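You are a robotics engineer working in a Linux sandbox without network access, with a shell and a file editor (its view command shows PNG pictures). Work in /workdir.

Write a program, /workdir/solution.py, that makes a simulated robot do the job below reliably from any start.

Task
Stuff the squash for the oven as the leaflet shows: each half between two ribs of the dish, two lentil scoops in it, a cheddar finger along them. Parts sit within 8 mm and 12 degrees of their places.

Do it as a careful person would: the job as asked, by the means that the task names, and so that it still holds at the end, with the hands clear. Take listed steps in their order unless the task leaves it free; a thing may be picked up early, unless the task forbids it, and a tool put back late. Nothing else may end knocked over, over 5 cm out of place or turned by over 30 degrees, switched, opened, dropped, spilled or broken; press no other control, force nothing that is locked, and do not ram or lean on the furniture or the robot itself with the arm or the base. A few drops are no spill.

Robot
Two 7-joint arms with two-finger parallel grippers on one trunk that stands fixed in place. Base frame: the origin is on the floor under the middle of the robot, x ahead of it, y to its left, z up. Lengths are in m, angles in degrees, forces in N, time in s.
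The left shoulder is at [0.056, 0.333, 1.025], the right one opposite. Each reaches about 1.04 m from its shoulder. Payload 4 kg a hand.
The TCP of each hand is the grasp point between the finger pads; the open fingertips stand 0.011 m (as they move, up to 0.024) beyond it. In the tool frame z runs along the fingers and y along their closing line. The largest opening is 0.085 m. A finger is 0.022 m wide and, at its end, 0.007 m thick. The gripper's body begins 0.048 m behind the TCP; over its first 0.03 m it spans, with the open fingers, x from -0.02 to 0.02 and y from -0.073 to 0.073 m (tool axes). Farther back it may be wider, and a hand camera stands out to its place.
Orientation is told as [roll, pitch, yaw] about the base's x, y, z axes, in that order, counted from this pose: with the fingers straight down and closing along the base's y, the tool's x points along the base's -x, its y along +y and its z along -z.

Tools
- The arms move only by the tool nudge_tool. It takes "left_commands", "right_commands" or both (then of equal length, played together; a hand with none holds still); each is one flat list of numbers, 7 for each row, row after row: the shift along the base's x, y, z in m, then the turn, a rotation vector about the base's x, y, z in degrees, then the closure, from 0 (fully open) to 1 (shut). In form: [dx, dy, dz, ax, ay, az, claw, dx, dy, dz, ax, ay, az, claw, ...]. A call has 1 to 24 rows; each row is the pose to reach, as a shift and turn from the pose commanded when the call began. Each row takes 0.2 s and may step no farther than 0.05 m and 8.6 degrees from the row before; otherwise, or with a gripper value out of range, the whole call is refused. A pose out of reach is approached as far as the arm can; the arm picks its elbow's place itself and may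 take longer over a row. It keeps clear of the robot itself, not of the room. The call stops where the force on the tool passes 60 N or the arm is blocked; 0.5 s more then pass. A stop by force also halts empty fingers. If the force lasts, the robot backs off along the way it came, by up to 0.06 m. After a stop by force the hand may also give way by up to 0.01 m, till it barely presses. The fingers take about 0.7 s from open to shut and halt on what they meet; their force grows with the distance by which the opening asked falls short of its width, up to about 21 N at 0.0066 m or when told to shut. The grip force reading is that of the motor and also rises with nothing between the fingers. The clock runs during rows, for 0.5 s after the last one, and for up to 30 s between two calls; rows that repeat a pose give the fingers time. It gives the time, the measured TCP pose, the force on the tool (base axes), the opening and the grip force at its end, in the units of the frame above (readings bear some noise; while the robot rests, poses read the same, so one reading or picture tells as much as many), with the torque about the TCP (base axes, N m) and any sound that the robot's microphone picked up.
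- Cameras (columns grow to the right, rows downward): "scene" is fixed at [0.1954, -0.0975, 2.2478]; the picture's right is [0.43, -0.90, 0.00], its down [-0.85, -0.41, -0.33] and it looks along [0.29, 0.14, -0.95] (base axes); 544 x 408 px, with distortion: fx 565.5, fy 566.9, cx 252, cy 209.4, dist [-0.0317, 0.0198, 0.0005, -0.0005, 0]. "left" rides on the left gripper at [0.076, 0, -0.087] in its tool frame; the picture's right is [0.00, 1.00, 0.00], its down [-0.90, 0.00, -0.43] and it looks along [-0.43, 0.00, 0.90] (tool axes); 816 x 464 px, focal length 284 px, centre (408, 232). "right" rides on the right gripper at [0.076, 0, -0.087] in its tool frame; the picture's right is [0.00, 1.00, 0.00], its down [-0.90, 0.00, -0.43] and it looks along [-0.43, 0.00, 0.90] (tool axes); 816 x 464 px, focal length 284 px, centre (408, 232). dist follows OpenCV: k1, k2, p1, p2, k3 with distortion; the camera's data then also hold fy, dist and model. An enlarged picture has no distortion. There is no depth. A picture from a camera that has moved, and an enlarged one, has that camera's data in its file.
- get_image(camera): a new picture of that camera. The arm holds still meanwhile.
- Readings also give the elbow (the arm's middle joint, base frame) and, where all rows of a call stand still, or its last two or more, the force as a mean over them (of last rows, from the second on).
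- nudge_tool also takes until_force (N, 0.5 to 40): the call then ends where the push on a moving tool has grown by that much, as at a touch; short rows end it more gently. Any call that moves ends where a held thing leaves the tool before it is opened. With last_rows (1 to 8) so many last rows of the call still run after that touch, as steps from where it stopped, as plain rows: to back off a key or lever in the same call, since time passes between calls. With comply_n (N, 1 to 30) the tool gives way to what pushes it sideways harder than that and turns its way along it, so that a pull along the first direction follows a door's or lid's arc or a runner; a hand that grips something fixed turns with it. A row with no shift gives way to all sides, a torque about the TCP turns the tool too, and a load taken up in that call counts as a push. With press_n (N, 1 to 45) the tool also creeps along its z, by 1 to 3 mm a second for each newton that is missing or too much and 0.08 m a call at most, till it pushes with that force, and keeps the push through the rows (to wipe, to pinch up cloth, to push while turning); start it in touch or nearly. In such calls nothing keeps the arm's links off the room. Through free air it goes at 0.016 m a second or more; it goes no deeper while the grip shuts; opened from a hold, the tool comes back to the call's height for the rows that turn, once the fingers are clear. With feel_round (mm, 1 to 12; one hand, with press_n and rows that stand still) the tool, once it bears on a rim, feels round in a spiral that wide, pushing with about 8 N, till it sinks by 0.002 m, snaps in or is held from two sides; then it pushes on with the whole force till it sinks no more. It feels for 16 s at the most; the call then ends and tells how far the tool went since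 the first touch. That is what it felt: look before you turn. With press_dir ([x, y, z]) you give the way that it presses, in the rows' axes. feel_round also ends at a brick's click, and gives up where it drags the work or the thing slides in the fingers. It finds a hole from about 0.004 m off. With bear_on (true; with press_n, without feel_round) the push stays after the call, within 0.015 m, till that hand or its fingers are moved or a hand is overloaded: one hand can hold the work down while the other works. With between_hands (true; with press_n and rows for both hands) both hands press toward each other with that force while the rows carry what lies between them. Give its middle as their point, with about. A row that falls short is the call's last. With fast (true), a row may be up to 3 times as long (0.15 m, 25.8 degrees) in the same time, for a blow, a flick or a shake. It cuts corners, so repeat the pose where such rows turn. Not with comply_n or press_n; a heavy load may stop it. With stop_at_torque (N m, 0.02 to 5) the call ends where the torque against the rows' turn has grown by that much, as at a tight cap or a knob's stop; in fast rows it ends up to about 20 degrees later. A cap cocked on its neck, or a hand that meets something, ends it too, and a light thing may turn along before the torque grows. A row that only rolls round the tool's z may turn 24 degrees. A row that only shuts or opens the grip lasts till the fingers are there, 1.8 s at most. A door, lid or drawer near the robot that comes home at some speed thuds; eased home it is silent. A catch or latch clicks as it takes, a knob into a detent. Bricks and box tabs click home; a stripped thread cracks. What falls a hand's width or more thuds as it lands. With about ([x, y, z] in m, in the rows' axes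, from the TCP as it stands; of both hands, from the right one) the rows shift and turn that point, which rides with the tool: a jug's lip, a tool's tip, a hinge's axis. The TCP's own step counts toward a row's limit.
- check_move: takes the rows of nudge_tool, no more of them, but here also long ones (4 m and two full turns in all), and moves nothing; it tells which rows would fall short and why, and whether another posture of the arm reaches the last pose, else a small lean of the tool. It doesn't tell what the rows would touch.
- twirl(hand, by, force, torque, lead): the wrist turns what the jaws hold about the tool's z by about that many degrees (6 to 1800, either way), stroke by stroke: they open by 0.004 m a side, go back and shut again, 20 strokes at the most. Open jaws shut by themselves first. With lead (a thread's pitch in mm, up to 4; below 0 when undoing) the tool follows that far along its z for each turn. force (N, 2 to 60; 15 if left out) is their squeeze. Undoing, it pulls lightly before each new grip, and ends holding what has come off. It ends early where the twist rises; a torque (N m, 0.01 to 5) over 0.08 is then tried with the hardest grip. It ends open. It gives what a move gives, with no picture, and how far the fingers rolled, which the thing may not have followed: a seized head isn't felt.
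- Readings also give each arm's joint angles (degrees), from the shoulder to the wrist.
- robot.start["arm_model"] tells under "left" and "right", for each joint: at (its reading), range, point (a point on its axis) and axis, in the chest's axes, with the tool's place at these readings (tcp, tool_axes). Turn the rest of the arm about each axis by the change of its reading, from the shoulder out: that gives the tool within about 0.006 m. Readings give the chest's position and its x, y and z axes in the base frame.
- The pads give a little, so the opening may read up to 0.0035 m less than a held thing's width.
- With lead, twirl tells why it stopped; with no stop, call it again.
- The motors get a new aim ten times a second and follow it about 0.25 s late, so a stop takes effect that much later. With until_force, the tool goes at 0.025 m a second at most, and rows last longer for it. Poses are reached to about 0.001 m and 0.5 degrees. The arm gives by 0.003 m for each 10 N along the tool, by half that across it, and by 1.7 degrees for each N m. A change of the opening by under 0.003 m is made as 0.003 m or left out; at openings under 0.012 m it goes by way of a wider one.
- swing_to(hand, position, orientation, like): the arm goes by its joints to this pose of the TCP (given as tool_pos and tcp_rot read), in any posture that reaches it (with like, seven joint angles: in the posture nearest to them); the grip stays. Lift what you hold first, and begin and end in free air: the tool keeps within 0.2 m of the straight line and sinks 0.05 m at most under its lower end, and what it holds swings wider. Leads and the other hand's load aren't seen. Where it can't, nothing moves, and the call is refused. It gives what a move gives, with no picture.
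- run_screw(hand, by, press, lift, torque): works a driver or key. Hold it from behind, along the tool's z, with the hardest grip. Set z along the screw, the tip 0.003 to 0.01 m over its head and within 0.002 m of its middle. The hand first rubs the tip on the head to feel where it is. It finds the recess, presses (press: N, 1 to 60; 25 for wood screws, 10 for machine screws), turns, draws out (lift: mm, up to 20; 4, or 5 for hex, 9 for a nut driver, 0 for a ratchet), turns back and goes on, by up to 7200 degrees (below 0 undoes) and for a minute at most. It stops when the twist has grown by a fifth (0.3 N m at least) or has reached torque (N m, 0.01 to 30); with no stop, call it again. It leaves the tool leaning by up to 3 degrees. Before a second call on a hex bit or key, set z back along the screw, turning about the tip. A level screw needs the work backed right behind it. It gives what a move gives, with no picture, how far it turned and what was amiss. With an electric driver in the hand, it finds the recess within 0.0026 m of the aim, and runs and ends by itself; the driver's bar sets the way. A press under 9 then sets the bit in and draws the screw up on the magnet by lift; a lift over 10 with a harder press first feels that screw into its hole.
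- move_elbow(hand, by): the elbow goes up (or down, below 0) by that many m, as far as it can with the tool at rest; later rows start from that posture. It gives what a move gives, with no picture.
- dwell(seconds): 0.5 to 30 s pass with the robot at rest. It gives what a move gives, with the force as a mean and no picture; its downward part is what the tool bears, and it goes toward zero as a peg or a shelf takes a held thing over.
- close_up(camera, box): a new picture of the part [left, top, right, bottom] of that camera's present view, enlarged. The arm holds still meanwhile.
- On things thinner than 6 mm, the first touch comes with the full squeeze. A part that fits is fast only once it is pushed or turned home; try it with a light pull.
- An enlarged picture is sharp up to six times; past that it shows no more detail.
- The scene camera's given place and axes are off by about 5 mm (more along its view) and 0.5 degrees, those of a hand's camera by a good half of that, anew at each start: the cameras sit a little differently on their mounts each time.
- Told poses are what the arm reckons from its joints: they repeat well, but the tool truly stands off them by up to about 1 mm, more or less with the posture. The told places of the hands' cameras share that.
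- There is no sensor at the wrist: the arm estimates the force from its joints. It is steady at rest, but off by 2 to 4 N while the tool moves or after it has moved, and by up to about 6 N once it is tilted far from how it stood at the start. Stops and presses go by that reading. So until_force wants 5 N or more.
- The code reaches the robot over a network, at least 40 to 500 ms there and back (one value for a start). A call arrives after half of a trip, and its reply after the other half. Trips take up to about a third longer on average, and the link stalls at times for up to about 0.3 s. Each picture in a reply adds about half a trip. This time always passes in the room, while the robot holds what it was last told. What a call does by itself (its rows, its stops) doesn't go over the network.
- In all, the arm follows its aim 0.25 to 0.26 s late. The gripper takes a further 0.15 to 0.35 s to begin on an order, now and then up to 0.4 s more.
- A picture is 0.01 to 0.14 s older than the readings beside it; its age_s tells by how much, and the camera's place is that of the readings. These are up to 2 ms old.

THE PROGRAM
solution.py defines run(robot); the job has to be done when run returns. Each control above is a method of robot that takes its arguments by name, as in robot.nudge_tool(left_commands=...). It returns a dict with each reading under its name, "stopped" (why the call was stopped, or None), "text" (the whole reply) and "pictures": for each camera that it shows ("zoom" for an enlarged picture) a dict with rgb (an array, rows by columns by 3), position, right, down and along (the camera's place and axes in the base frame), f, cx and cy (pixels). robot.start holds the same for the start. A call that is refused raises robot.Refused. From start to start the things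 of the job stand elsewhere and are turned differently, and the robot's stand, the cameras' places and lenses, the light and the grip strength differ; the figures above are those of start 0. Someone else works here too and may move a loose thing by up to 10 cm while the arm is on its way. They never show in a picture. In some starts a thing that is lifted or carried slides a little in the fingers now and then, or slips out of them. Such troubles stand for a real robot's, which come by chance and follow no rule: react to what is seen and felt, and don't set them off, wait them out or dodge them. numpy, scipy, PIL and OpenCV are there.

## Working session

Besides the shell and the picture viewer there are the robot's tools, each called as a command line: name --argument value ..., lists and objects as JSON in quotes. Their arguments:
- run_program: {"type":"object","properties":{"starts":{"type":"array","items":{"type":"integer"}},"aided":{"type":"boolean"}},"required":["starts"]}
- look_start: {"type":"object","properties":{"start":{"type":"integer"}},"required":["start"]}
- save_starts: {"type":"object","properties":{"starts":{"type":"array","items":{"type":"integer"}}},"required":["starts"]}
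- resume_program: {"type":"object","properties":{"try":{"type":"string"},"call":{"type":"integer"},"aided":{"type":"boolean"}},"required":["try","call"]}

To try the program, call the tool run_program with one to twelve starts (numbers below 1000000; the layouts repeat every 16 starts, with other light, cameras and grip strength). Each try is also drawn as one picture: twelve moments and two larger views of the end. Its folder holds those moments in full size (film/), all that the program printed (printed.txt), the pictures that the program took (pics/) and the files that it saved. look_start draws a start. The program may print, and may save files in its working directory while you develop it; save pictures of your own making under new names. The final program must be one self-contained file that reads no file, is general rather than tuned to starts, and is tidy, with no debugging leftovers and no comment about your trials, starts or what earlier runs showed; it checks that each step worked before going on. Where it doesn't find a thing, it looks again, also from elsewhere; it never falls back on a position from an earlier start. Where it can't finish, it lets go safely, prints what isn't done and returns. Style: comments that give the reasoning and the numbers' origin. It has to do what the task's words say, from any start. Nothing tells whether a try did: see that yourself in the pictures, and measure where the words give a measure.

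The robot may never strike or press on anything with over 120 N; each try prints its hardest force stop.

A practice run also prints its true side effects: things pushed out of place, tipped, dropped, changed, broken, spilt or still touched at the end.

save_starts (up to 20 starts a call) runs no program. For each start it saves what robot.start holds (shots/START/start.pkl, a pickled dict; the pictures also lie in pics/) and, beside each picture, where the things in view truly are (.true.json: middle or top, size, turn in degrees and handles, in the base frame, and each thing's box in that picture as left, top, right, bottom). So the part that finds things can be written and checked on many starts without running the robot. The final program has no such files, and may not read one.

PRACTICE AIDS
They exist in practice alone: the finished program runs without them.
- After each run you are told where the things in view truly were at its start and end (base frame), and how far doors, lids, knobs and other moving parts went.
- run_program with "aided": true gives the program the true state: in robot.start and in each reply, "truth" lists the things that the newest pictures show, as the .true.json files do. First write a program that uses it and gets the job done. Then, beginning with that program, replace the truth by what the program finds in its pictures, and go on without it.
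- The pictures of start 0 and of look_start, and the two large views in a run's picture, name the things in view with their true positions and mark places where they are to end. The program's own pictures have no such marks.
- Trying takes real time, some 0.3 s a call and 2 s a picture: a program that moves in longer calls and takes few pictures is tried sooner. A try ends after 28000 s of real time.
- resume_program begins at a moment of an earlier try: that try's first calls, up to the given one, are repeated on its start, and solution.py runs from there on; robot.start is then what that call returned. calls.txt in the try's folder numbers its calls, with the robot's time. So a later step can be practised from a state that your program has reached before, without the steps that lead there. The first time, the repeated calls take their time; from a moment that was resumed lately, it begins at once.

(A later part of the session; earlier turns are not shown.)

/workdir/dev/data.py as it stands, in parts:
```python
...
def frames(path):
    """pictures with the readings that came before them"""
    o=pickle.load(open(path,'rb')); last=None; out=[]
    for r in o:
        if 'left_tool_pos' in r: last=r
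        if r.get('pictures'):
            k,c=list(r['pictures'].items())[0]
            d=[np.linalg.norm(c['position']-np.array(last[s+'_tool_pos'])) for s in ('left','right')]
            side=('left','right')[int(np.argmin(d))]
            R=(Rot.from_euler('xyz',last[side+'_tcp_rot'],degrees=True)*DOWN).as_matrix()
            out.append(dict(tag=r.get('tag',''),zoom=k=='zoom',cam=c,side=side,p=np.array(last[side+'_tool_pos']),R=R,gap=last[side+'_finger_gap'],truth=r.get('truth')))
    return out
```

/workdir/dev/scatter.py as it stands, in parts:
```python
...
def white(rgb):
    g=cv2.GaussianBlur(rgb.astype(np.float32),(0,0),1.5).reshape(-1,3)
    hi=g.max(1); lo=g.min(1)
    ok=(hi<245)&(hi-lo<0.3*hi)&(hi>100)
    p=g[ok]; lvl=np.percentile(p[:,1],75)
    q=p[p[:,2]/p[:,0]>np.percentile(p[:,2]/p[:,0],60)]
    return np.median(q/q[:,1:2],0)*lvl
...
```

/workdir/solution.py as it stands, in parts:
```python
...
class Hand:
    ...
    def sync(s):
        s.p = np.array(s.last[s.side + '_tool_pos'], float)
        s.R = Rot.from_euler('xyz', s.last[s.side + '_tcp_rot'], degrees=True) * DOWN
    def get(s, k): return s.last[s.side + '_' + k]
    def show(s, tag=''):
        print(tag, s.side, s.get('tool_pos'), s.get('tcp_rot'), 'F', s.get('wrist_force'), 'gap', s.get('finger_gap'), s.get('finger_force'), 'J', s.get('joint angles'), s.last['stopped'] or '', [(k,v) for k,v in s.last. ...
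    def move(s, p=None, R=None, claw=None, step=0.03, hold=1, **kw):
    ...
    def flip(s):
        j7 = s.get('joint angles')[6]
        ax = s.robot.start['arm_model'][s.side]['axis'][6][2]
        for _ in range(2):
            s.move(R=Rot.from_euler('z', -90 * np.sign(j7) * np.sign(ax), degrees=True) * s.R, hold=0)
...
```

```bash
cd /workdir && cp dev/per.py dev/per_old.py && cat > dev/main.py <<'E'
from dataclasses import dataclass, replace
from itertools import combinations

import cv2
import numpy as np
from scipy.spatial.transform import Rotation as Rot

UP = np.array([0.0, 0.0, 1.0])


def note(*words):
    pass


def turn(degrees):
    return Rot.from_euler('z', degrees, degrees=True)


def fold(degrees):
    return (degrees + 90) % 180 - 90


def ramp(value, low, high):
    return np.clip((value - low) / (high - low), 0, 1)


def oval(a, b, z, power=2.0):
    t = np.linspace(0, 2 * np.pi, 48, endpoint=False)
    r = (abs(np.cos(t)) ** power + abs(np.sin(t)) ** power) ** (-1 / power)
    return np.c_[a * r * np.cos(t), b * r * np.sin(t), np.full(len(t), z)]


def oblong(a, b, z, corner):
    t = np.radians([90 * quarter + d for quarter in range(4) for d in (1, 23, 45, 67, 89)])
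    c, s = np.cos(t), np.sin(t)
    return np.c_[np.sign(c) * (a - corner) + corner * c, np.sign(s) * (b - corner) + corner * s,
                 np.full(len(t), z)]


@dataclass(eq=False)
class Kind:
    name: str
    bodies: list
    footprint: tuple = ()
    height: float = 0.0
    seat: float = 0.0
    width: float = 0.0
    ask: float = 0.0
    low: float = 0.0
    ahead: float = 0.0
    leans: tuple = ()


DISH = Kind('dish', [[oblong(0.0845, 0.1355, 0.026, 0.017)]], (0.085, 0.137, 0.018), 0.026)
HALF = Kind('squash half',
            [[oval(a, b, z, 2.7) for a, b, z in ((0.0615, 0.027, 0.031), (0.0615, 0.0272, 0.022),
                                                 (0.053, 0.019, 0.010), (0.042, 0.011, 0))]],
            (0.0625, 0.028, 0.026), 0.031, seat=0.005, width=0.056, ask=0.0533, low=0.012, ahead=0.0063,
            leans=(30, 38, 20))
SCOOP = Kind('lentil scoop',
             [[oval(r, r, z) for r, z in ((0.0163, 0.012), (0.011, 0), (0.0155, 0.005), (0.0157, 0.018),
                                          (0.013, 0.023), (0.009, 0.027))]],
             (0.016, 0.016, 0.016), 0.027, seat=0.017, width=0.031, ask=0.028, low=0.004, ahead=0.0045,
             leans=(30, 38, 20))
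CHEDDAR = Kind('cheddar finger', [[oblong(0.0348, 0.0138, z, 0.001) for z in (0.010, 0)]],
               (0.035, 0.014, 0.001), 0.010, seat=0.044, width=0.028, ask=0.0256, low=0.0012, ahead=0.008,
               leans=(18, 26, 34))
PADS = Kind('pads', [[oblong(0.011, 0.0188, side * y, 0.003)[:, [0, 2, 1]] + [0, 0, 0.011 - 0.0188]
                      for y in (0.0425, 0.0445)] for side in (1, -1)])
PARTS = (HALF, SCOOP, CHEDDAR)
SLOTS = (-0.0825, 0.0, 0.0825)


@dataclass(eq=False)
class Thing:
    kind: Kind
    pos: np.ndarray
    rot: Rot
    seen: float = 0.0
    match: float = 0.0

    @property
    def yaw(self):
        x = self.rot.apply([1, 0, 0])
        return fold(np.degrees(np.arctan2(x[1], x[0])))

    @property
    def tilt(self):
        return np.degrees(np.arccos(np.clip(self.rot.apply(UP)[2], -1, 1)))

    @property
    def top(self):
        return self.at(np.concatenate(self.kind.bodies[0] + [[self.kind.height * UP]]))[:, 2].max()

    def at(self, points):
        return self.pos + self.rot.apply(points)

    def local(self, points):
        return turn(-self.yaw).apply(points - self.pos)

    def off(self, other):
        return np.linalg.norm((self.pos - other.pos)[:2])

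    def outside(self, points):
        a, b, corner = self.kind.footprint
        q = abs(self.local(points)[..., :2]) - [a - corner, b - corner]
        return np.linalg.norm(np.maximum(q, 0), axis=-1) + np.minimum(q.max(-1), 0) - corner

    def room(self, points):
        beside = self.outside(points)
        if self.kind is DISH:
            beside = np.maximum(beside, np.minimum(-beside - 0.008, 3 * (points[:, 2] - self.pos[2] - 0.005)))
        return np.maximum(beside, 3 * (points[:, 2] - self.top)).min()


def finger_tip(gap):
    return 0.011 + np.sqrt(0.0575 ** 2 - (0.037 - (0.085 - gap) / 2) ** 2) - 0.044


def gripper_blocks(gap):
    g, t = gap / 2, finger_tip(gap)
    pad = [(0.011, g, t), (0.011, g + 0.007, t), (0.011, g, t - 0.038), (0.011, g + 0.013, t - 0.038),
           (0.008, g + 0.011, t - 0.008)]
    link = [(0.019, g + 0.001, t - 0.046), (0.012, g + 0.02, t - 0.036), (0.018, g + 0.04, t - 0.066),
            (0.02, 0.07, -0.085), (0.02, 0.008, -0.085)]
    palm = [(0.022, 0, -0.054), (0.022, 0.035, -0.054), (0.038, 0, -0.08), (0.038, 0.045, -0.08)]
    return [np.array([(sx * x, sy * y, z) for x, y, z in block for sx in (1, -1)])
            for block in (pad, link, palm) for sy in (1, -1)]


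def gripper_points(*gaps):
    return np.array([a + share * (b - a) for gap in gaps for block in gripper_blocks(gap)[:4]
                     for a, b in combinations(block, 2) for share in (0, 0.25, 0.5, 0.75, 1)])


def white_of(rgb):
    px = cv2.GaussianBlur(rgb.astype(np.float32), (0, 0), 1.5).reshape(-1, 3)
    high, low = px.max(1), px.min(1)
    px = px[(high < 245) & (high > 100) & (low > 0.7 * high)]
    if len(px) < 500:
        return np.full(3, 190.0)
    blue = px[:, 2] / px[:, 1]
    cloth = px[(blue >= np.percentile(blue, 70)) & (px[:, 1] >= np.percentile(px[:, 1], 30))]
    return np.median(cloth / cloth[:, 1:2], 0) * np.percentile(px[:, 1], 75)


class View:
    def __init__(self, picture, origin, white, blocks=()):
        self.origin = origin
        self.axes = np.array([picture['right'], picture['down'], picture['along']], float)
        self.f = picture['f']
        self.centre = np.array([picture['cx'], picture['cy']]) - 0.5
        self.rgb = cv2.GaussianBlur(picture['rgb'].astype(np.float32), (0, 0), 0.9) / np.float32(white)
        r, g, b = np.moveaxis(self.rgb, -1, 0)
        chroma = r - b
        hue = (g - b) / np.maximum(chroma, 0.02)
        rich = chroma + chroma / np.maximum(r, 0.02)
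        coloured, yellow = ramp(chroma, 0.12, 0.22), ramp(hue, 0.48, 0.58)
        cheese = ramp(chroma, 0.15, 0.25) * ramp(hue, 0.58, 0.68) * ramp(rich, 1.12, 0.9) * ramp(g, 0.25, 0.45)
        self.maps = {
            HALF: coloured * yellow * ramp(hue, 0.92, 0.84) * ramp(rich, 0.85, 1.1),
            SCOOP: coloured * (1 - yellow) * ramp(hue, 0.08, 0.18) * ramp(rich - 2.2 * hue, -0.12, 0.15),
            CHEDDAR: cv2.morphologyEx(cheese, cv2.MORPH_OPEN, np.ones((3, 3), np.uint8)),
            DISH: ramp(1 - (r + b) / (2 * g + 0.001), -0.025, 0.02) * ramp(g, 0.3, 0.45) * ramp(chroma, 0.3, 0.2),
            PADS: ramp(chroma, 0.2, 0.12) * ramp(g, 0.42, 0.28),
        }
        self.clear = np.ones(r.shape, np.float32)
        for block in blocks:
            cv2.fillConvexPoly(self.clear, cv2.convexHull(self.project(block).astype(np.int32)), 0)

    def depth(self, points):
        return np.maximum((points - self.origin) @ self.axes[2], 0.005)

    def project(self, points):
        return self.centre + self.f * ((points - self.origin) @ self.axes[:2].T) / self.depth(points)[..., None]


def sample(image, uv):
    uv = uv.astype(np.float32)
    return cv2.remap(image, uv[..., 0], uv[..., 1], cv2.INTER_LINEAR)


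def outline(view, points, count=90):
    uv = view.project(points)
    loop = cv2.convexHull(uv.astype(np.float32), returnPoints=False).ravel()
    loop = np.r_[loop, loop[0]]
    steps = np.diff(uv[loop], axis=0)
    lengths = np.linalg.norm(steps, axis=1) + 1e-9
    way = np.r_[0, np.cumsum(lengths)]
    marks = (np.arange(count) + 0.5) * way[-1] / count
    side = np.searchsorted(way, marks) - 1
    share = ((marks - way[side]) / lengths[side])[:, None]
    spots = points[loop[side]] * (1 - share) + points[loop[side + 1]] * share
    return spots, steps[side][:, ::-1] * [1, -1] / lengths[side, None]


def edges(view, kind, points, reach):
    spots, normals = outline(view, points)
    pixel = view.depth(spots) / view.f
    span = np.clip(reach / pixel.mean(), 2, 40)
    offsets = np.arange(-int(2 * span) - 6, int(2 * span) + 7) * 0.5
    middle = len(offsets) // 2
    uv = view.project(spots)[:, None] + offsets[:, None] * normals[:, None]
    own, rgb, clear = sample(view.maps[kind], uv), sample(view.rgb, uv), sample(view.clear, uv)
    step = (own[:, :-12] + own[:, 2:-10] - own[:, 10:-2] - own[:, 12:]) / 2 * clear[:, :-12] * clear[:, 12:]
    sharp = np.linalg.norm(rgb[:, 5:-7] - rgb[:, 7:-5], axis=2)
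    offsets = offsets[6:-6]
    score = np.maximum(step, 0) * sharp * np.exp(-0.5 * (offsets / span) ** 2)
    best = score.argmax(1)
    near = (abs(offsets - offsets[best, None]) < 1.1) * score ** 2
    miss = (near @ offsets) / (near.sum(1) + 1e-12) * pixel
    weight = ramp(step[np.arange(len(best)), best], 0.15, 0.6)
    ray = (uv[:, middle] - view.centre) / view.f
    push = np.c_[normals, -(normals * ray).sum(1)] @ view.axes
    return spots, push, miss, weight, clear[:, middle - 6:middle + 7].min(1) > 0.5, pixel


def fit(start, views, height=0.0003, tilt=0.1, reach=0.008):
    thing = replace(start)
    spin = 0.1 if thing.kind in (SCOOP, PADS) else 30
    stiffness = 1 / np.r_[0.03, 0.03, height, np.radians([tilt, tilt, spin])] ** 2
    bodies = [np.concatenate(rings) for rings in thing.kind.bodies]
    for reach in np.geomspace(reach, 0.002, 6):
        found = [edges(view, thing.kind, thing.at(body), reach) for view in views for body in bodies]
        spots, push, miss, weight, visible, pixel = (np.concatenate(part) for part in zip(*found))
        rows = np.c_[push, np.cross(spots - thing.pos, push)]
        moved = np.r_[thing.pos - start.pos, (thing.rot * start.rot.inv()).as_rotvec()]
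        change = np.zeros(6)
        for _ in range(3):
            w = weight / (1 + ((miss - rows @ change) / (0.35 * reach)) ** 2) / (2 * pixel) ** 2
            change = np.linalg.solve((rows.T * w) @ rows + np.diag(stiffness), (rows.T * w) @ miss - stiffness * moved)
        thing.pos, thing.rot = thing.pos + change[:3], Rot.from_rotvec(change[3:]) * thing.rot
    on_edge = weight * (abs(miss - rows @ change) < 0.001 + 0.7 * pixel)
    thing.seen, thing.match = visible.mean(), on_edge[visible].sum() / max(visible.sum(), 1)
    return thing


def candidates(view, kind, level, middle, extent, yaws, cell=0.002):
    ring = kind.bodies[0][0]
    xs, ys = (m + np.arange(-e, e, cell) for m, e in zip(middle, extent))
    grid = np.stack(np.meshgrid(xs, ys, [level + ring[0, 2]], indexing='ij'), -1)[:, :, 0]
    plan = sample(view.maps[kind] * view.clear, view.project(grid))
    radius = int(np.linalg.norm(ring[:, :2], axis=1).max() / cell) + 6
    disc = cv2.getStructuringElement(cv2.MORPH_ELLIPSE, (9, 9))
    scores = []
    for yaw in yaws:
        body = np.zeros((2 * radius + 1,) * 2, np.uint8)
        corners = turn(yaw).apply(ring)[:, 1::-1] / cell + radius
        cv2.fillConvexPoly(body, np.round(corners * 16).astype(np.int32), 1, shift=4)
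        inner, outer = body - cv2.erode(body, disc), cv2.dilate(body, disc) - body
        template = np.float32(inner / inner.sum() - outer / outer.sum())
        scores.append(cv2.filter2D(plan, -1, template, borderType=cv2.BORDER_CONSTANT))
    best, which = np.max(scores, 0), np.argmax(scores, 0)
    found = []
    while best.max() > 0.35 and len(found) < 12:
        i, j = np.unravel_index(best.argmax(), best.shape)
        found.append(Thing(kind, np.array([xs[i], ys[j], level]), turn(yaws[which[i, j]])))
        cv2.circle(best, (int(j), int(i)), int(1.5 * min(kind.footprint[:2]) / cell), 0, -1)
    return found


def distinct(things):
    kept = []
    for thing in things:
        if not any(other.kind is thing.kind and other.outside(thing.pos) < 0.004 for other in kept):
            kept.append(thing)
    return kept


DOWN = Rot.from_matrix(np.diag([-1.0, 1.0, -1.0]))


def attitude(heading, lean):
    return turn(heading + 180) * Rot.from_euler('y', lean, degrees=True) * DOWN


class Hand:
    def __init__(self, robot, side):
        self.robot, self.side, self.reply = robot, side, robot.start
        self.sign = 1 if side == 'left' else -1
        self.pos, self.rot = self.measured()
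        self.opening, self.resting = 0.085, False
        self.mount, self.white = np.array([0.076, 0, -0.087]), None

    def reading(self, name):
        return self.reply[f'{self.side}_{name}']

    def measured(self):
        return (np.array(self.reading('tool_pos'), float),
                Rot.from_euler('xyz', self.reading('tcp_rot'), degrees=True) * DOWN)

    def play(self, poses, **options):
        for first in range(0, len(poses), 24):
            part = poses[first:first + 24]
            rows = [float(value) for pos, rot in part for value in
                    (*(pos - self.pos), *(rot * self.rot.inv()).as_rotvec(degrees=True), 1 - self.opening / 0.085)]
            self.reply = self.robot.nudge_tool(**{f'{self.side}_commands': rows}, **options)
            if self.reply['stopped']:
                note('stopped', self.side, self.reply['stopped'], self.reading('wrist_force'))
                self.pos, self.rot = self.measured()
                return False
            self.pos, self.rot = part[-1]
        return True

    def move(self, *waypoints, step=0.035, **options):
        self.resting = False
        poses = [(self.pos, self.rot)]
        for pos, rot in waypoints:
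            start, start_rot = poses[-1]
            shift, swing = np.asarray(pos) - start, (rot * start_rot.inv()).as_rotvec()
            count = int(np.ceil(max(np.linalg.norm(shift) / step, np.degrees(np.linalg.norm(swing)) / 6.5)))
            poses += [(start + shift * i / count, Rot.from_rotvec(swing * i / count) * start_rot)
                      for i in range(1, count + 1)]
        if not self.play(poses[1:] + poses[-1:], **options):
            return False
        pos, rot = self.measured()
        return np.linalg.norm(pos - self.pos) < 0.004 and np.degrees((rot * self.rot.inv()).magnitude()) < 3

    def travel(self, pos, rot, height):
        here = (np.r_[self.pos[:2], max(self.pos[2], height)], self.rot)
        return self.move(here, (np.r_[pos[:2], max(pos[2], height)], rot), (pos, rot))

    def grip(self, opening):
        self.opening = opening
        return self.play([(self.pos, self.rot)] * 3)

    def holds(self):
        return self.reading('finger_force') > 0.8 and self.reading('finger_gap') > self.opening + 0.0004

    def reaches(self, pos, rot):
        return np.linalg.norm(pos - rot.apply([0, 0, 0.3095]) - [0.06, self.sign * 0.333, 1.025]) < 0.72

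    def flip(self):
        axis = self.robot.start['arm_model'][self.side]['axis'][6]
        quarter = turn(-90 * np.copysign(1, self.reading('joint angles')[6] * axis[2]))
        self.move((self.pos, quarter * self.rot), (self.pos, quarter * quarter * self.rot))

    def rest(self, height):
        if not self.resting:
            self.travel(np.array([0.42, self.sign * 0.52, 1.02]), attitude(0, 20), height)
            self.resting = True

    def picture(self):
        return self.robot.get_image(camera=self.side)['pictures'][self.side]

    def view(self, picture, masked=True):
        pos, rot = self.measured()
        blocks = [pos + rot.apply(block) for block in gripper_blocks(min(self.reading('finger_gap'), 0.085))]
        return View(picture, pos + rot.apply(self.mount), self.white, blocks if masked else ())

    def look(self):
        return self.view(self.picture())

    def calibrate(self):
        picture = self.picture()
        self.white = white_of(picture['rgb'])
        view, (pos, rot) = self.view(picture, masked=False), self.measured()
        guesses = [Thing(PADS, pos + rot.apply([x, 0, z]), rot) for x in (-0.004, 0.004) for z in (-0.008, 0, 0.008)]
        pads = max((fit(guess, [view], height=0.03) for guess in guesses), key=lambda thing: thing.match)
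        pads = fit(pads, [view], height=0.03, reach=0.002)
        error = rot.inv().apply(pads.pos - pos)
        note('calibrate', self.side, error, pads.match, self.white.round())
        if pads.match < 0.4 or np.linalg.norm(error) > 0.02:
            return False
        self.mount = self.mount - error
        return True


@dataclass
class Grasp:
    hand: Hand
    heading: float
    lean: float
    low: float
    opening: float

    def pose(self, kind, pos, heading=None):
        heading = self.heading if heading is None else heading
        rot = attitude(heading, self.lean)
        corner = pos + self.low * UP - turn(heading).apply([kind.ahead, 0, 0])
        return corner - rot.apply([-0.011, 0, finger_tip(kind.width)]), rot


class Cook:
    def __init__(self, robot):
        self.left, self.right = Hand(robot, 'left'), Hand(robot, 'right')
        self.hand = self.left
        self.level, self.levels = 0.76, []
        self.dish = self.area = None
        self.things = []

    @property
    def safe_height(self):
        return self.level + 0.10

    def use(self, hand):
        (self.right if hand is self.left else self.left).rest(self.safe_height)
        self.hand = hand
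        return hand

    def prepare(self):
        for hand in (self.right, self.left):
            hand.flip()
        for hand in (self.right, self.left):
            self.use(hand)
            for x, y in ((0.44, 0.12), (0.40, 0.04), (0.44, 0.3)):
                hand.travel(np.array([x, hand.sign * y, 1.05]), attitude(0, 30), self.safe_height)
                if hand.calibrate():
                    break

    def locate_dish(self, view, search=True):
        if self.dish is not None:
            dish = fit(replace(self.dish, pos=np.r_[self.dish.pos[:2], self.level]), [view])
            if dish.match > 0.55 and dish.seen > 0.3:
                self.dish = dish
                return True
            note('dish not where it was', dish)
        if not search:
            return False
        guesses = candidates(view, DISH, self.level, [0.66, view.origin[1]], [0.26, 0.5], np.arange(-90, 90, 4))
        found = [fit(guess, [view], height=0.01, reach=0.012) for guess in guesses[:4]]
        note('dish search', *found)
        found = [dish for dish in found if dish.match > 0.55 and dish.seen > 0.6]
        if found:
            self.dish = max(found, key=lambda dish: dish.match)
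            if self.area is None:
                self.area, self.level = replace(self.dish), self.dish.pos[2]
        return bool(found)

    def search_dish(self):
        for x, y in ((0.44, 0.12), (0.44, -0.12), (0.52, 0.3), (0.52, -0.3), (0.36, 0.0)):
            hand = self.use(self.left if y > 0 else self.right)
            hand.opening = 0.085
            hand.travel(np.array([x, y, 1.05]), attitude(0, 30), self.safe_height)
            if self.locate_dish(hand.look()):
                return True
        return False

    def in_dish(self, thing):
        return self.dish.outside(thing.pos) < 0

    def find(self, view, middle, extent):
        found = []
        for kind in PARTS:
            yaws = [0] if kind is SCOOP else np.arange(-90, 90, 10)
            for inside in (False, True):
                if inside and self.dish.outside(middle) > max(extent):
                    continue
                for guess in candidates(view, kind, self.level + inside * kind.seat, middle, extent, yaws):
                    x, y, _ = self.area.local(guess.pos)
                    if self.in_dish(guess) != inside or not (-0.22 < x < 0.17 and abs(y) < 0.52):
                        continue
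                    thing = fit(guess, [view])
                    if thing.match < 0.8 and kind is not SCOOP:
                        loose = fit(fit(guess, [view], 0.02, 20, 0.015), [view], 0.02, 20)
                        thing = loose if loose.match > thing.match + 0.15 else thing
                    if thing.match > 0.55 and thing.seen > 0.45:
                        found.append(thing)
        return distinct(sorted(found, key=lambda thing: -thing.match * thing.seen))

    def update(self, view, middle, extent):
        found = self.find(view, middle, extent)
        self.things = distinct(found + self.things)
        return found

    def overlook(self, hand, pos, back, height):
        self.use(hand).opening = 0.085
        hand.travel(np.r_[pos[0] - back, pos[1], self.level + height], attitude(0, 30), self.safe_height)
        return hand.look()

    def inspect_dish(self):
        for _ in range(2):
            before = self.dish
            view = self.overlook(self.hand, before.pos, 0.085, 0.15)
            if self.locate_dish(view, search=False):
                found = [t for t in self.find(view, self.dish.pos, [0.14, 0.19]) if self.dish.outside(t.pos) < 0.01]
                hidden = [t for t in self.things if t.kind is SCOOP and
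                          any(c.kind is CHEDDAR and c.outside(t.pos) < 0 for c in found)]
                self.things = distinct(hidden + found + [t for t in self.things if before.outside(t.pos) >= 0.01])
                note('inspect', *self.things)
                return True
            if not self.search_dish():
                break
        return False

    def survey(self):
        if not self.inspect_dish():
            return False
        self.things = [t for t in self.things if self.dish.outside(t.pos) < 0.01]
        found = []
        for hand in sorted((self.left, self.right), key=lambda hand: hand is not self.hand):
            middle = self.area.at([0, hand.sign * 0.25, 0])
            view = self.overlook(hand, middle, 0.15, 0.2)
            found += [t for t in self.find(view, middle, [0.26, 0.3]) if self.dish.outside(t.pos) >= 0.005]
        self.things = distinct(self.things + sorted(found, key=lambda thing: -thing.match * thing.seen))
        note('survey', *self.things)
        return True

    def places(self, kind):
        seats = [Thing(HALF, self.dish.at([0, y, HALF.seat]), turn(self.dish.yaw)) for y in SLOTS]
        if kind is HALF:
            return seats
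        halves = [self.occupant(seat) or seat for seat in seats]
        return [Thing(kind, np.r_[half.pos[:2], self.level + kind.seat] + turn(half.yaw).apply([x, 0, 0]), turn(half.yaw))
                for half in halves for x in ((-0.018, 0.018) if kind is SCOOP else (0,))]

    def occupant(self, place):
        for thing in self.things:
            if thing.kind is place.kind and thing.off(place) < (0.006 if place.kind is SCOOP else 0.005):
                if thing.kind is SCOOP or abs(fold(thing.yaw - place.yaw)) < 8 and thing.tilt < 8:
                    return thing
        return None

    def open_places(self, kind):
        return [place for place in self.places(kind) if self.occupant(place) is None]

    def room(self, points, obstacles):
        points = points[points[:, 2] < self.level + 0.09]
        behind = 0.115 + 0.25 * (points[:, 2] - self.level) - self.area.local(points)[:, 0]
        return min([behind.min()] + [obstacle.room(points) for obstacle in obstacles])

    def plan(self, thing, place):
        kind = thing.kind
        obstacles = [self.dish] + [t for t in self.things if t is not thing and t.off(thing) < 0.2]
        if kind is SCOOP:
            headings = np.arange(-90, 91, 15)
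        else:
            headings = [h for h in thing.yaw + np.array([-180, 0, 180]) if abs(h) <= 105]
        spares = (0.014, 0.009, 0.006)
        shapes = {spare: gripper_points(kind.width + spare) for spare in spares}
        options = []
        for hand in (self.left, self.right):
            for heading in headings:
                for rank, lean in enumerate(kind.leans):
                    for spare in spares:
                        for lift in (0, 0.004, 0.008, 0.012, 0.017):
                            cost = (abs(heading) / 90 + 0.3 * (heading * hand.sign > 0) + 0.6 * rank + 200 * lift
                                    + 150 * (spares[0] - spare) + 10 * max(0, -hand.sign * (thing.pos[1] - self.area.pos[1]))
                                    + 0.2 * (hand is not self.hand))
                            if kind.low + lift < kind.height - 0.004:
                                options.append((cost, Grasp(hand, heading, lean, kind.low + lift, kind.width + spare), spare))
        best, least = None, np.inf
        for cost, grasp, spare in sorted(options, key=lambda option: option[0]):
            if cost >= least:
                break
            pos, rot = grasp.pose(kind, thing.pos)
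            if not (grasp.hand.reaches(pos, rot) and grasp.hand.reaches(*grasp.pose(kind, place.pos, place.yaw))):
                continue
            room = self.room(pos + rot.apply(shapes[spare]), obstacles)
            cost += 1000 * max(0, 0.004 - room)
            if room > -0.001 and cost < least:
                best, least = grasp, cost
        return best

    def next_job(self, kind):
        places = sorted(self.open_places(kind), key=lambda p: self.dish.local(p.pos) @ [0.1, 1, 0])
        placed = [self.occupant(place) for place in self.places(kind)]
        free = sorted((t for t in self.things if t.kind is kind and t not in placed), key=lambda t: -t.match)
        free = sorted(free[:len(places)], key=lambda t: self.dish.local(t.pos)[1])
        pairs = sorted(zip(free, places), key=lambda pair: self.dish.outside(pair[0].pos))
        if pairs and self.in_dish(pairs[0][0]):
            pairs = [(t, min(places, key=t.off)) for t, _ in pairs if self.in_dish(t)]
        elif kind is not CHEDDAR:
            pairs = [(t, max(places, key=lambda p: (abs(self.dish.local(p.pos)[1] - self.dish.local(t.pos)[1]).round(2), p.pos[0])))
                     for t, _ in pairs]
        for thing, place in pairs:
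            if self.plan(thing, place):
                return thing, place
        return None

    def pick(self, thing, place):
        kind = thing.kind
        for _ in range(3):
            grasp = self.plan(thing, place)
            if grasp is None:
                return None
            hand = self.use(grasp.hand)
            hand.opening = grasp.opening
            pos, rot = grasp.pose(kind, thing.pos)
            height = max(self.safe_height, pos[2] + 0.06)
            if not hand.travel(np.r_[pos[:2], height] - turn(grasp.heading).apply([0.035, 0, 0]), rot, height):
                return None
            far = hand.look()
            seen = [t for t in self.update(far, thing.pos, [0.12, 0.12]) if t.kind is kind and t.off(thing) < 0.025]
            if not seen:
                note('gone', thing)
                return None
            thing = min(seen, key=thing.off)
            grasp = self.plan(thing, place)
            if grasp is None or grasp.hand is not hand:
                continue
            hand.opening = grasp.opening
            pos, rot = grasp.pose(kind, thing.pos)
            tops = [t.top for t in self.things + [self.dish] if t.outside(thing.pos) < 0.045]
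            if not hand.travel(pos + (max(tops) + 0.012 - thing.pos[2] - grasp.low) * UP, rot, height):
                return None
            near = hand.look()
            both = fit(thing, [far, near], height=0.01)
            close = fit(thing, [near])
            note('poised', grasp, thing, 'both', both, 'close', close)
            if both.match < 0.55 or both.off(thing) > 0.008:
                continue
            if abs(both.pos[2] - thing.pos[2]) > 0.005:
                close = both
            elif not self.in_dish(thing):
                self.levels.append(both.pos[2])
                self.level = close.pos[2] = np.median(self.levels)
            if kind is not SCOOP:
                grasp.heading += fold(close.yaw - grasp.heading)
            pos, rot = grasp.pose(kind, close.pos)
            hand.move((np.r_[pos[:2], hand.pos[2]], rot))
            if not hand.move((pos, rot), step=0.005, until_force=8) and hand.pos[2] > pos[2] + 0.003:
                continue
            pos = hand.pos
            self.things.remove(thing)
            hand.grip(kind.ask)
            note('grip', hand.reading('finger_gap'), hand.reading('finger_force'))
            if hand.holds():
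                origin = Thing(kind, close.pos, turn(grasp.heading))
                return grasp, origin
            hand.grip(grasp.opening)
            return None
        return None

    def put(self, grasp, origin, place):
        hand, kind = grasp.hand, origin.kind
        offset, twist = hand.rot.inv().apply(origin.pos - hand.pos), hand.rot.inv() * origin.rot
        rise = max(t.top for t in self.things + [self.dish]) + 0.011 - origin.pos[2]
        pos, rot = grasp.pose(kind, place.pos, place.yaw)
        height = hand.pos[2] + max(rise, 0.02)
        if not (hand.move((np.r_[hand.pos[:2], height], hand.rot), step=0.012) and hand.holds()
                and hand.move((np.r_[pos[:2], height], rot), step=0.025)):
            return False
        fingers = gripper_points(kind.width, kind.width + 0.009)
        for lowered in (False, True):
            if not hand.holds():
                return False
            view = hand.look()
            if kind is HALF:
                self.locate_dish(view, search=False)
            else:
                for i, t in enumerate(self.things):
                    if t.kind is HALF and t.outside(place.pos) < 0:
                        self.things[i] = fit(t, [view])
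                        note('base', self.things[i])
            place = min(self.places(kind), key=place.off)
            pos, rot = hand.measured()
            expected = Thing(kind, pos + rot.apply(offset), rot * twist)
            held = fit(expected, [view])
            note('held', expected, held, 'free', fit(expected, [view], 0.01, 10 if kind is not SCOOP else 0.1), hand.reading('finger_gap'), hand.reading('finger_force'))
            if held.match < 0.4:
                held = expected
            offset = rot.inv().apply(held.pos - pos)
            swing = turn(fold(place.yaw - held.yaw))
            pos, rot = place.pos + 0.001 * UP + swing.apply(hand.pos - held.pos), swing * hand.rot
            obstacles = [t for t in self.things if t.off(place) < 0.12] + [self.dish]
            while self.room(pos + rot.apply(fingers), obstacles) < 0.001 and pos[2] < height:
                pos = pos + 0.0005 * UP
            if lowered and np.linalg.norm(pos - hand.pos) < 0.0015:
                break
            if np.linalg.norm((pos - hand.pos)[:2]) > 0.002:
                hand.move((np.r_[pos[:2], max(pos[2], hand.pos[2])], rot), step=0.01)
            hand.move((pos, rot), step=0.005, until_force=8)
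        hand.grip(kind.width + 0.009)
        height = self.safe_height + 0.01
        hand.move((np.r_[hand.pos[:2], height], hand.rot), (np.r_[hand.pos[:2] - [0.035, 0], height], attitude(place.yaw, 30)), step=0.02)
        view = hand.look()
        self.locate_dish(view, search=False)
        found = self.update(view, place.pos, [0.09, 0.05])
        place = min(self.places(kind), key=place.off)
        note('after', place, *found)
        return self.occupant(place) is not None

    def work(self):
        self.prepare()
        if not (self.search_dish() and self.survey()):
            return
        fresh = True
        for _ in range(30):
            kind = next((kind for kind in PARTS if self.open_places(kind)), None)
            job = kind and self.next_job(kind)
            if job is None:
                if fresh:
                    return
                self.survey() if kind else self.inspect_dish()
                fresh = True
                continue
            thing, place = job
            picked = self.pick(thing, place)
            fresh = False
            if picked is None or not self.put(*picked, place):
                note('TROUBLE', thing)
                self.hand.move((self.hand.pos + 0.03 * UP, self.hand.rot))
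                fresh = self.survey()


def run(robot):
    cook = Cook(robot)
    cook.work()
    for hand in (cook.hand, cook.left, cook.right):
        hand.rest(cook.safe_height)
    left = [f'{len(cook.open_places(kind))} x {kind.name}' for kind in PARTS if cook.open_places(kind)]
    print('Not in place: ' + ', '.join(left) if left else 'All three halves are stuffed.')
E
cat > dev/log.py <<'E'


# ---------------------------------------------------------------- development only
import pickle, time, traceback
_LOG = {'out': [], 'lines': [], 'n': 0, 't': 0}
def _fmt(w):
    if isinstance(w, Thing):
        s = '<%s %.1f %.1f %.1f y%.1f t%.0f m%.2f s%.2f' % (w.kind.name.split()[-1][:5], *(w.pos * 1000), w.yaw, w.tilt, w.match, w.seen)
        T = [t for t in _LOG.get('truth') or [] if w.kind.name.split()[-1] in t['name'] and 'plate' not in t['name']]
        if T:
            t = min(T, key=lambda t: np.linalg.norm(np.array(t['centre'][:2]) - w.pos[:2]))
            d = 1000 * (w.at(w.kind.height / 2 * UP) - [*t['centre'][:2], sum(t['foot_top_z']) / 2])
            s += ' err %.1f %.1f %.1f' % tuple(d) + ('' if w.kind is SCOOP else ' %.1f' % fold(w.yaw - t['yaw'] - 90)) + (' TILT%d' % t['tilt'] if t['tilt'] > 2 else '')
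        return s + '>'
    if isinstance(w, Grasp): return '[%s h%.0f l%.0f low%.1f o%.0f]' % (w.hand.side, w.heading, w.lean, w.low * 1000, w.opening * 1000)
    if isinstance(w, np.ndarray): return str(np.round(w * (1000 if abs(w).max() < 2 else 1), 1))
    return ('%.4g' % w) if isinstance(w, float) else str(w)
def note(*words):
    _LOG['lines'].append('%d %.0fs ' % (_LOG['n'], _LOG['t']) + ' '.join(_fmt(w) for w in words))
class _Log:
    def __init__(s, robot):
        s.r = robot; s.start = robot.start; s.Refused = robot.Refused
        _LOG['out'].append(dict({k: v for k, v in robot.start.items() if k != 'pictures'}, call='start', args={}))
    def __getattr__(s, k):
        f = getattr(s.r, k)
        def g(**kw):
            r = f(**kw); q = dict(r); q['call'] = k; q['args'] = kw; _LOG['out'].append(q)
            _LOG['n'] += 1; _LOG['t'] = r.get('time', _LOG['t'])
            if r.get('pictures'): _LOG['truth'] = r.get('truth')
            for key in r:
                if 'reach' in key or 'sound' in key or 'hear' in key or 'micro' in key: note('REPLY', key, r[key])
            return {a: b for a, b in r.items() if a != 'truth'}
        return g
_run = run
def run(robot):
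    try: _run(_Log(robot))
    except Exception:
        note(traceback.format_exc()); print(traceback.format_exc()[-600:])
    finally:
        pickle.dump(_LOG['out'], open('out.pkl', 'wb')); open('log.txt', 'w').write('\n'.join(_LOG['lines']) + '\n')
        print('calls', _LOG['n'], 'time', _LOG['t'], 'troubles', sum('TROUBLE' in l for l in _LOG['lines']))
E
cat dev/main.py dev/log.py > solution.py && python3 -c "
import solution as s, numpy as np
from scipy.spatial.transform import Rotation as Rot
import sys; sys.path.insert(0,'dev'); import mot
print((s.attitude(20,30)*mot.attitude(20,30).inv()).magnitude())
"
```

```text
5.898059818321144e-17
```

run_program --starts '[1,3]' --aided true

```text
start 1: the program ran to its end; ended at 511 s after 263 calls; force stops 0; side effects: none; picture: runs/013_start1/film.png
truly, at the start (base frame, m): hollow squash half middle [0.712, 0.255, 0.775], turned -90.0 degrees; lentil stuffing scoop middle [0.747, -0.295, 0.773], turned -90.0 degrees; lentil stuffing scoop middle [0.66, -0.308, 0.773], turned 34.0 degrees; cheddar finger middle [0.602, 0.225, 0.765], turned 0.0 degrees; hollow squash half middle [0.712, 0.172, 0.775], turned -90.0 degrees; lentil stuffing scoop middle [0.754, -0.346, 0.773], turned 129.0 degrees; lentil stuffing scoop middle [0.672, -0.365, 0.773], turned -90.0 degrees; cheddar finger middle [0.589, 0.104, 0.765], turned -114.0 degrees; hollow squash half middle [0.712, 0.089, 0.775], turned -90.0 degrees; lentil stuffing scoop middle [0.735, -0.429, 0.773], turned -157.0 degrees; lentil stuffing scoop middle [0.672, -0.435, 0.773], turned -90.0 degrees; cheddar finger middle [0.602, -0.365, 0.765], turned 0.0 degrees; walnut carving board middle [0.672, -0.1, 0.755],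 turned -90.0 degrees; ribbed oven dish middle [0.694, -0.1, 0.773], turned -90.0 degrees; squash leaflet middle [0.943, -0.29, 0.883], turned -85.0 degrees
truly, at the end (base frame, m): hollow squash half middle [0.692, -0.018, 0.78], turned -90.0 degrees; lentil stuffing scoop middle [0.71, -0.018, 0.79], turned -60.0 degrees; lentil stuffing scoop middle [0.674, -0.018, 0.79], turned 40.0 degrees; cheddar finger middle [0.692, -0.019, 0.809], turned 91.0 degrees; hollow squash half middle [0.693, -0.1, 0.78], turned -90.0 degrees; lentil stuffing scoop middle [0.711, -0.1, 0.79], turned 135.0 degrees; lentil stuffing scoop middle [0.675, -0.101, 0.79], turned -89.0 degrees; cheddar finger middle [0.694, -0.101, 0.809], turned -89.0 degrees; hollow squash half middle [0.693, -0.182, 0.78], turned -90.0 degrees; lentil stuffing scoop middle [0.711, -0.183, 0.79], turned -160.0 degrees; lentil stuffing scoop middle [0.674, -0.182, 0.79], turned -90.0 degrees; cheddar finger middle [0.692, -0.182, 0.809], turned -90.0 degrees; cream side plate middle [0.708, 0.46, 0.76], turned -17.0 degrees
All three halves are stuffed.
calls 263 time 510.7 troubles 4

start 3: the program ran to its end; ended at 455 s after 276 calls; force stops 0; side effects: none; picture: runs/013_start3/film.png
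truly, at the start (base frame, m): hollow squash half middle [0.612, 0.355, 0.775], turned -90.0 degrees; lentil stuffing scoop middle [0.647, -0.195, 0.773], turned -90.0 degrees; lentil stuffing scoop middle [0.572, -0.195, 0.773], turned -90.0 degrees; cheddar finger middle [0.485, 0.319, 0.765], turned -4.0 degrees; hollow squash half middle [0.612, 0.272, 0.775], turned -90.0 degrees; lentil stuffing scoop middle [0.647, -0.265, 0.773], turned -90.0 degrees; lentil stuffing scoop middle [0.572, -0.265, 0.773], turned -90.0 degrees; cheddar finger middle [0.49, 0.22, 0.765], turned -38.0 degrees; hollow squash half middle [0.612, 0.189, 0.775], turned -90.0 degrees; lentil stuffing scoop middle [0.647, -0.335, 0.773], turned -90.0 degrees; lentil stuffing scoop middle [0.561, -0.326, 0.773], turned 115.0 degrees; cheddar finger middle [0.5, -0.278, 0.765], turned 167.0 degrees; ribbed oven dish middle [0.594, 0.0, 0.773], turned -90.0 degrees; walnut carving board middle [0.572, 0.0, 0.755], turned -90.0 degrees; dinner fork middle [0.805, 0.167, 0.772], turned 19.0 degrees; cream side plate middle [0.598, 0.543, 0.76], turned 0.0 degrees
truly, at the end (base frame, m): hollow squash half middle [0.593, 0.082, 0.78], turned -90.0 degrees; lentil stuffing scoop middle [0.612, 0.083, 0.79], turned -92.0 degrees; lentil stuffing scoop middle [0.575, 0.082, 0.79], turned -90.0 degrees; cheddar finger middle [0.593, 0.081, 0.809], turned 91.0 degrees; hollow squash half middle [0.593, 0.001, 0.78], turned -90.0 degrees; lentil stuffing scoop middle [0.575, 0.002, 0.79], turned -90.0 degrees; lentil stuffing scoop middle [0.61, -0.001, 0.79], turned -86.0 degrees; cheddar finger middle [0.593, 0.0, 0.809], turned -89.0 degrees; hollow squash half middle [0.592, -0.082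, 0.78], turned -90.0 degrees; lentil stuffing scoop middle [0.574, -0.081, 0.79], turned -91.0 degrees; lentil stuffing scoop middle [0.608, -0.081, 0.79], turned 114.0 degrees; cheddar finger middle [0.593, -0.083, 0.809], turned 90.0 degrees; cream side plate middle [0.598, 0.543, 0.76], turned 0.0 degrees
All three halves are stuffed.
calls 276 time 455.1 troubles 1
```

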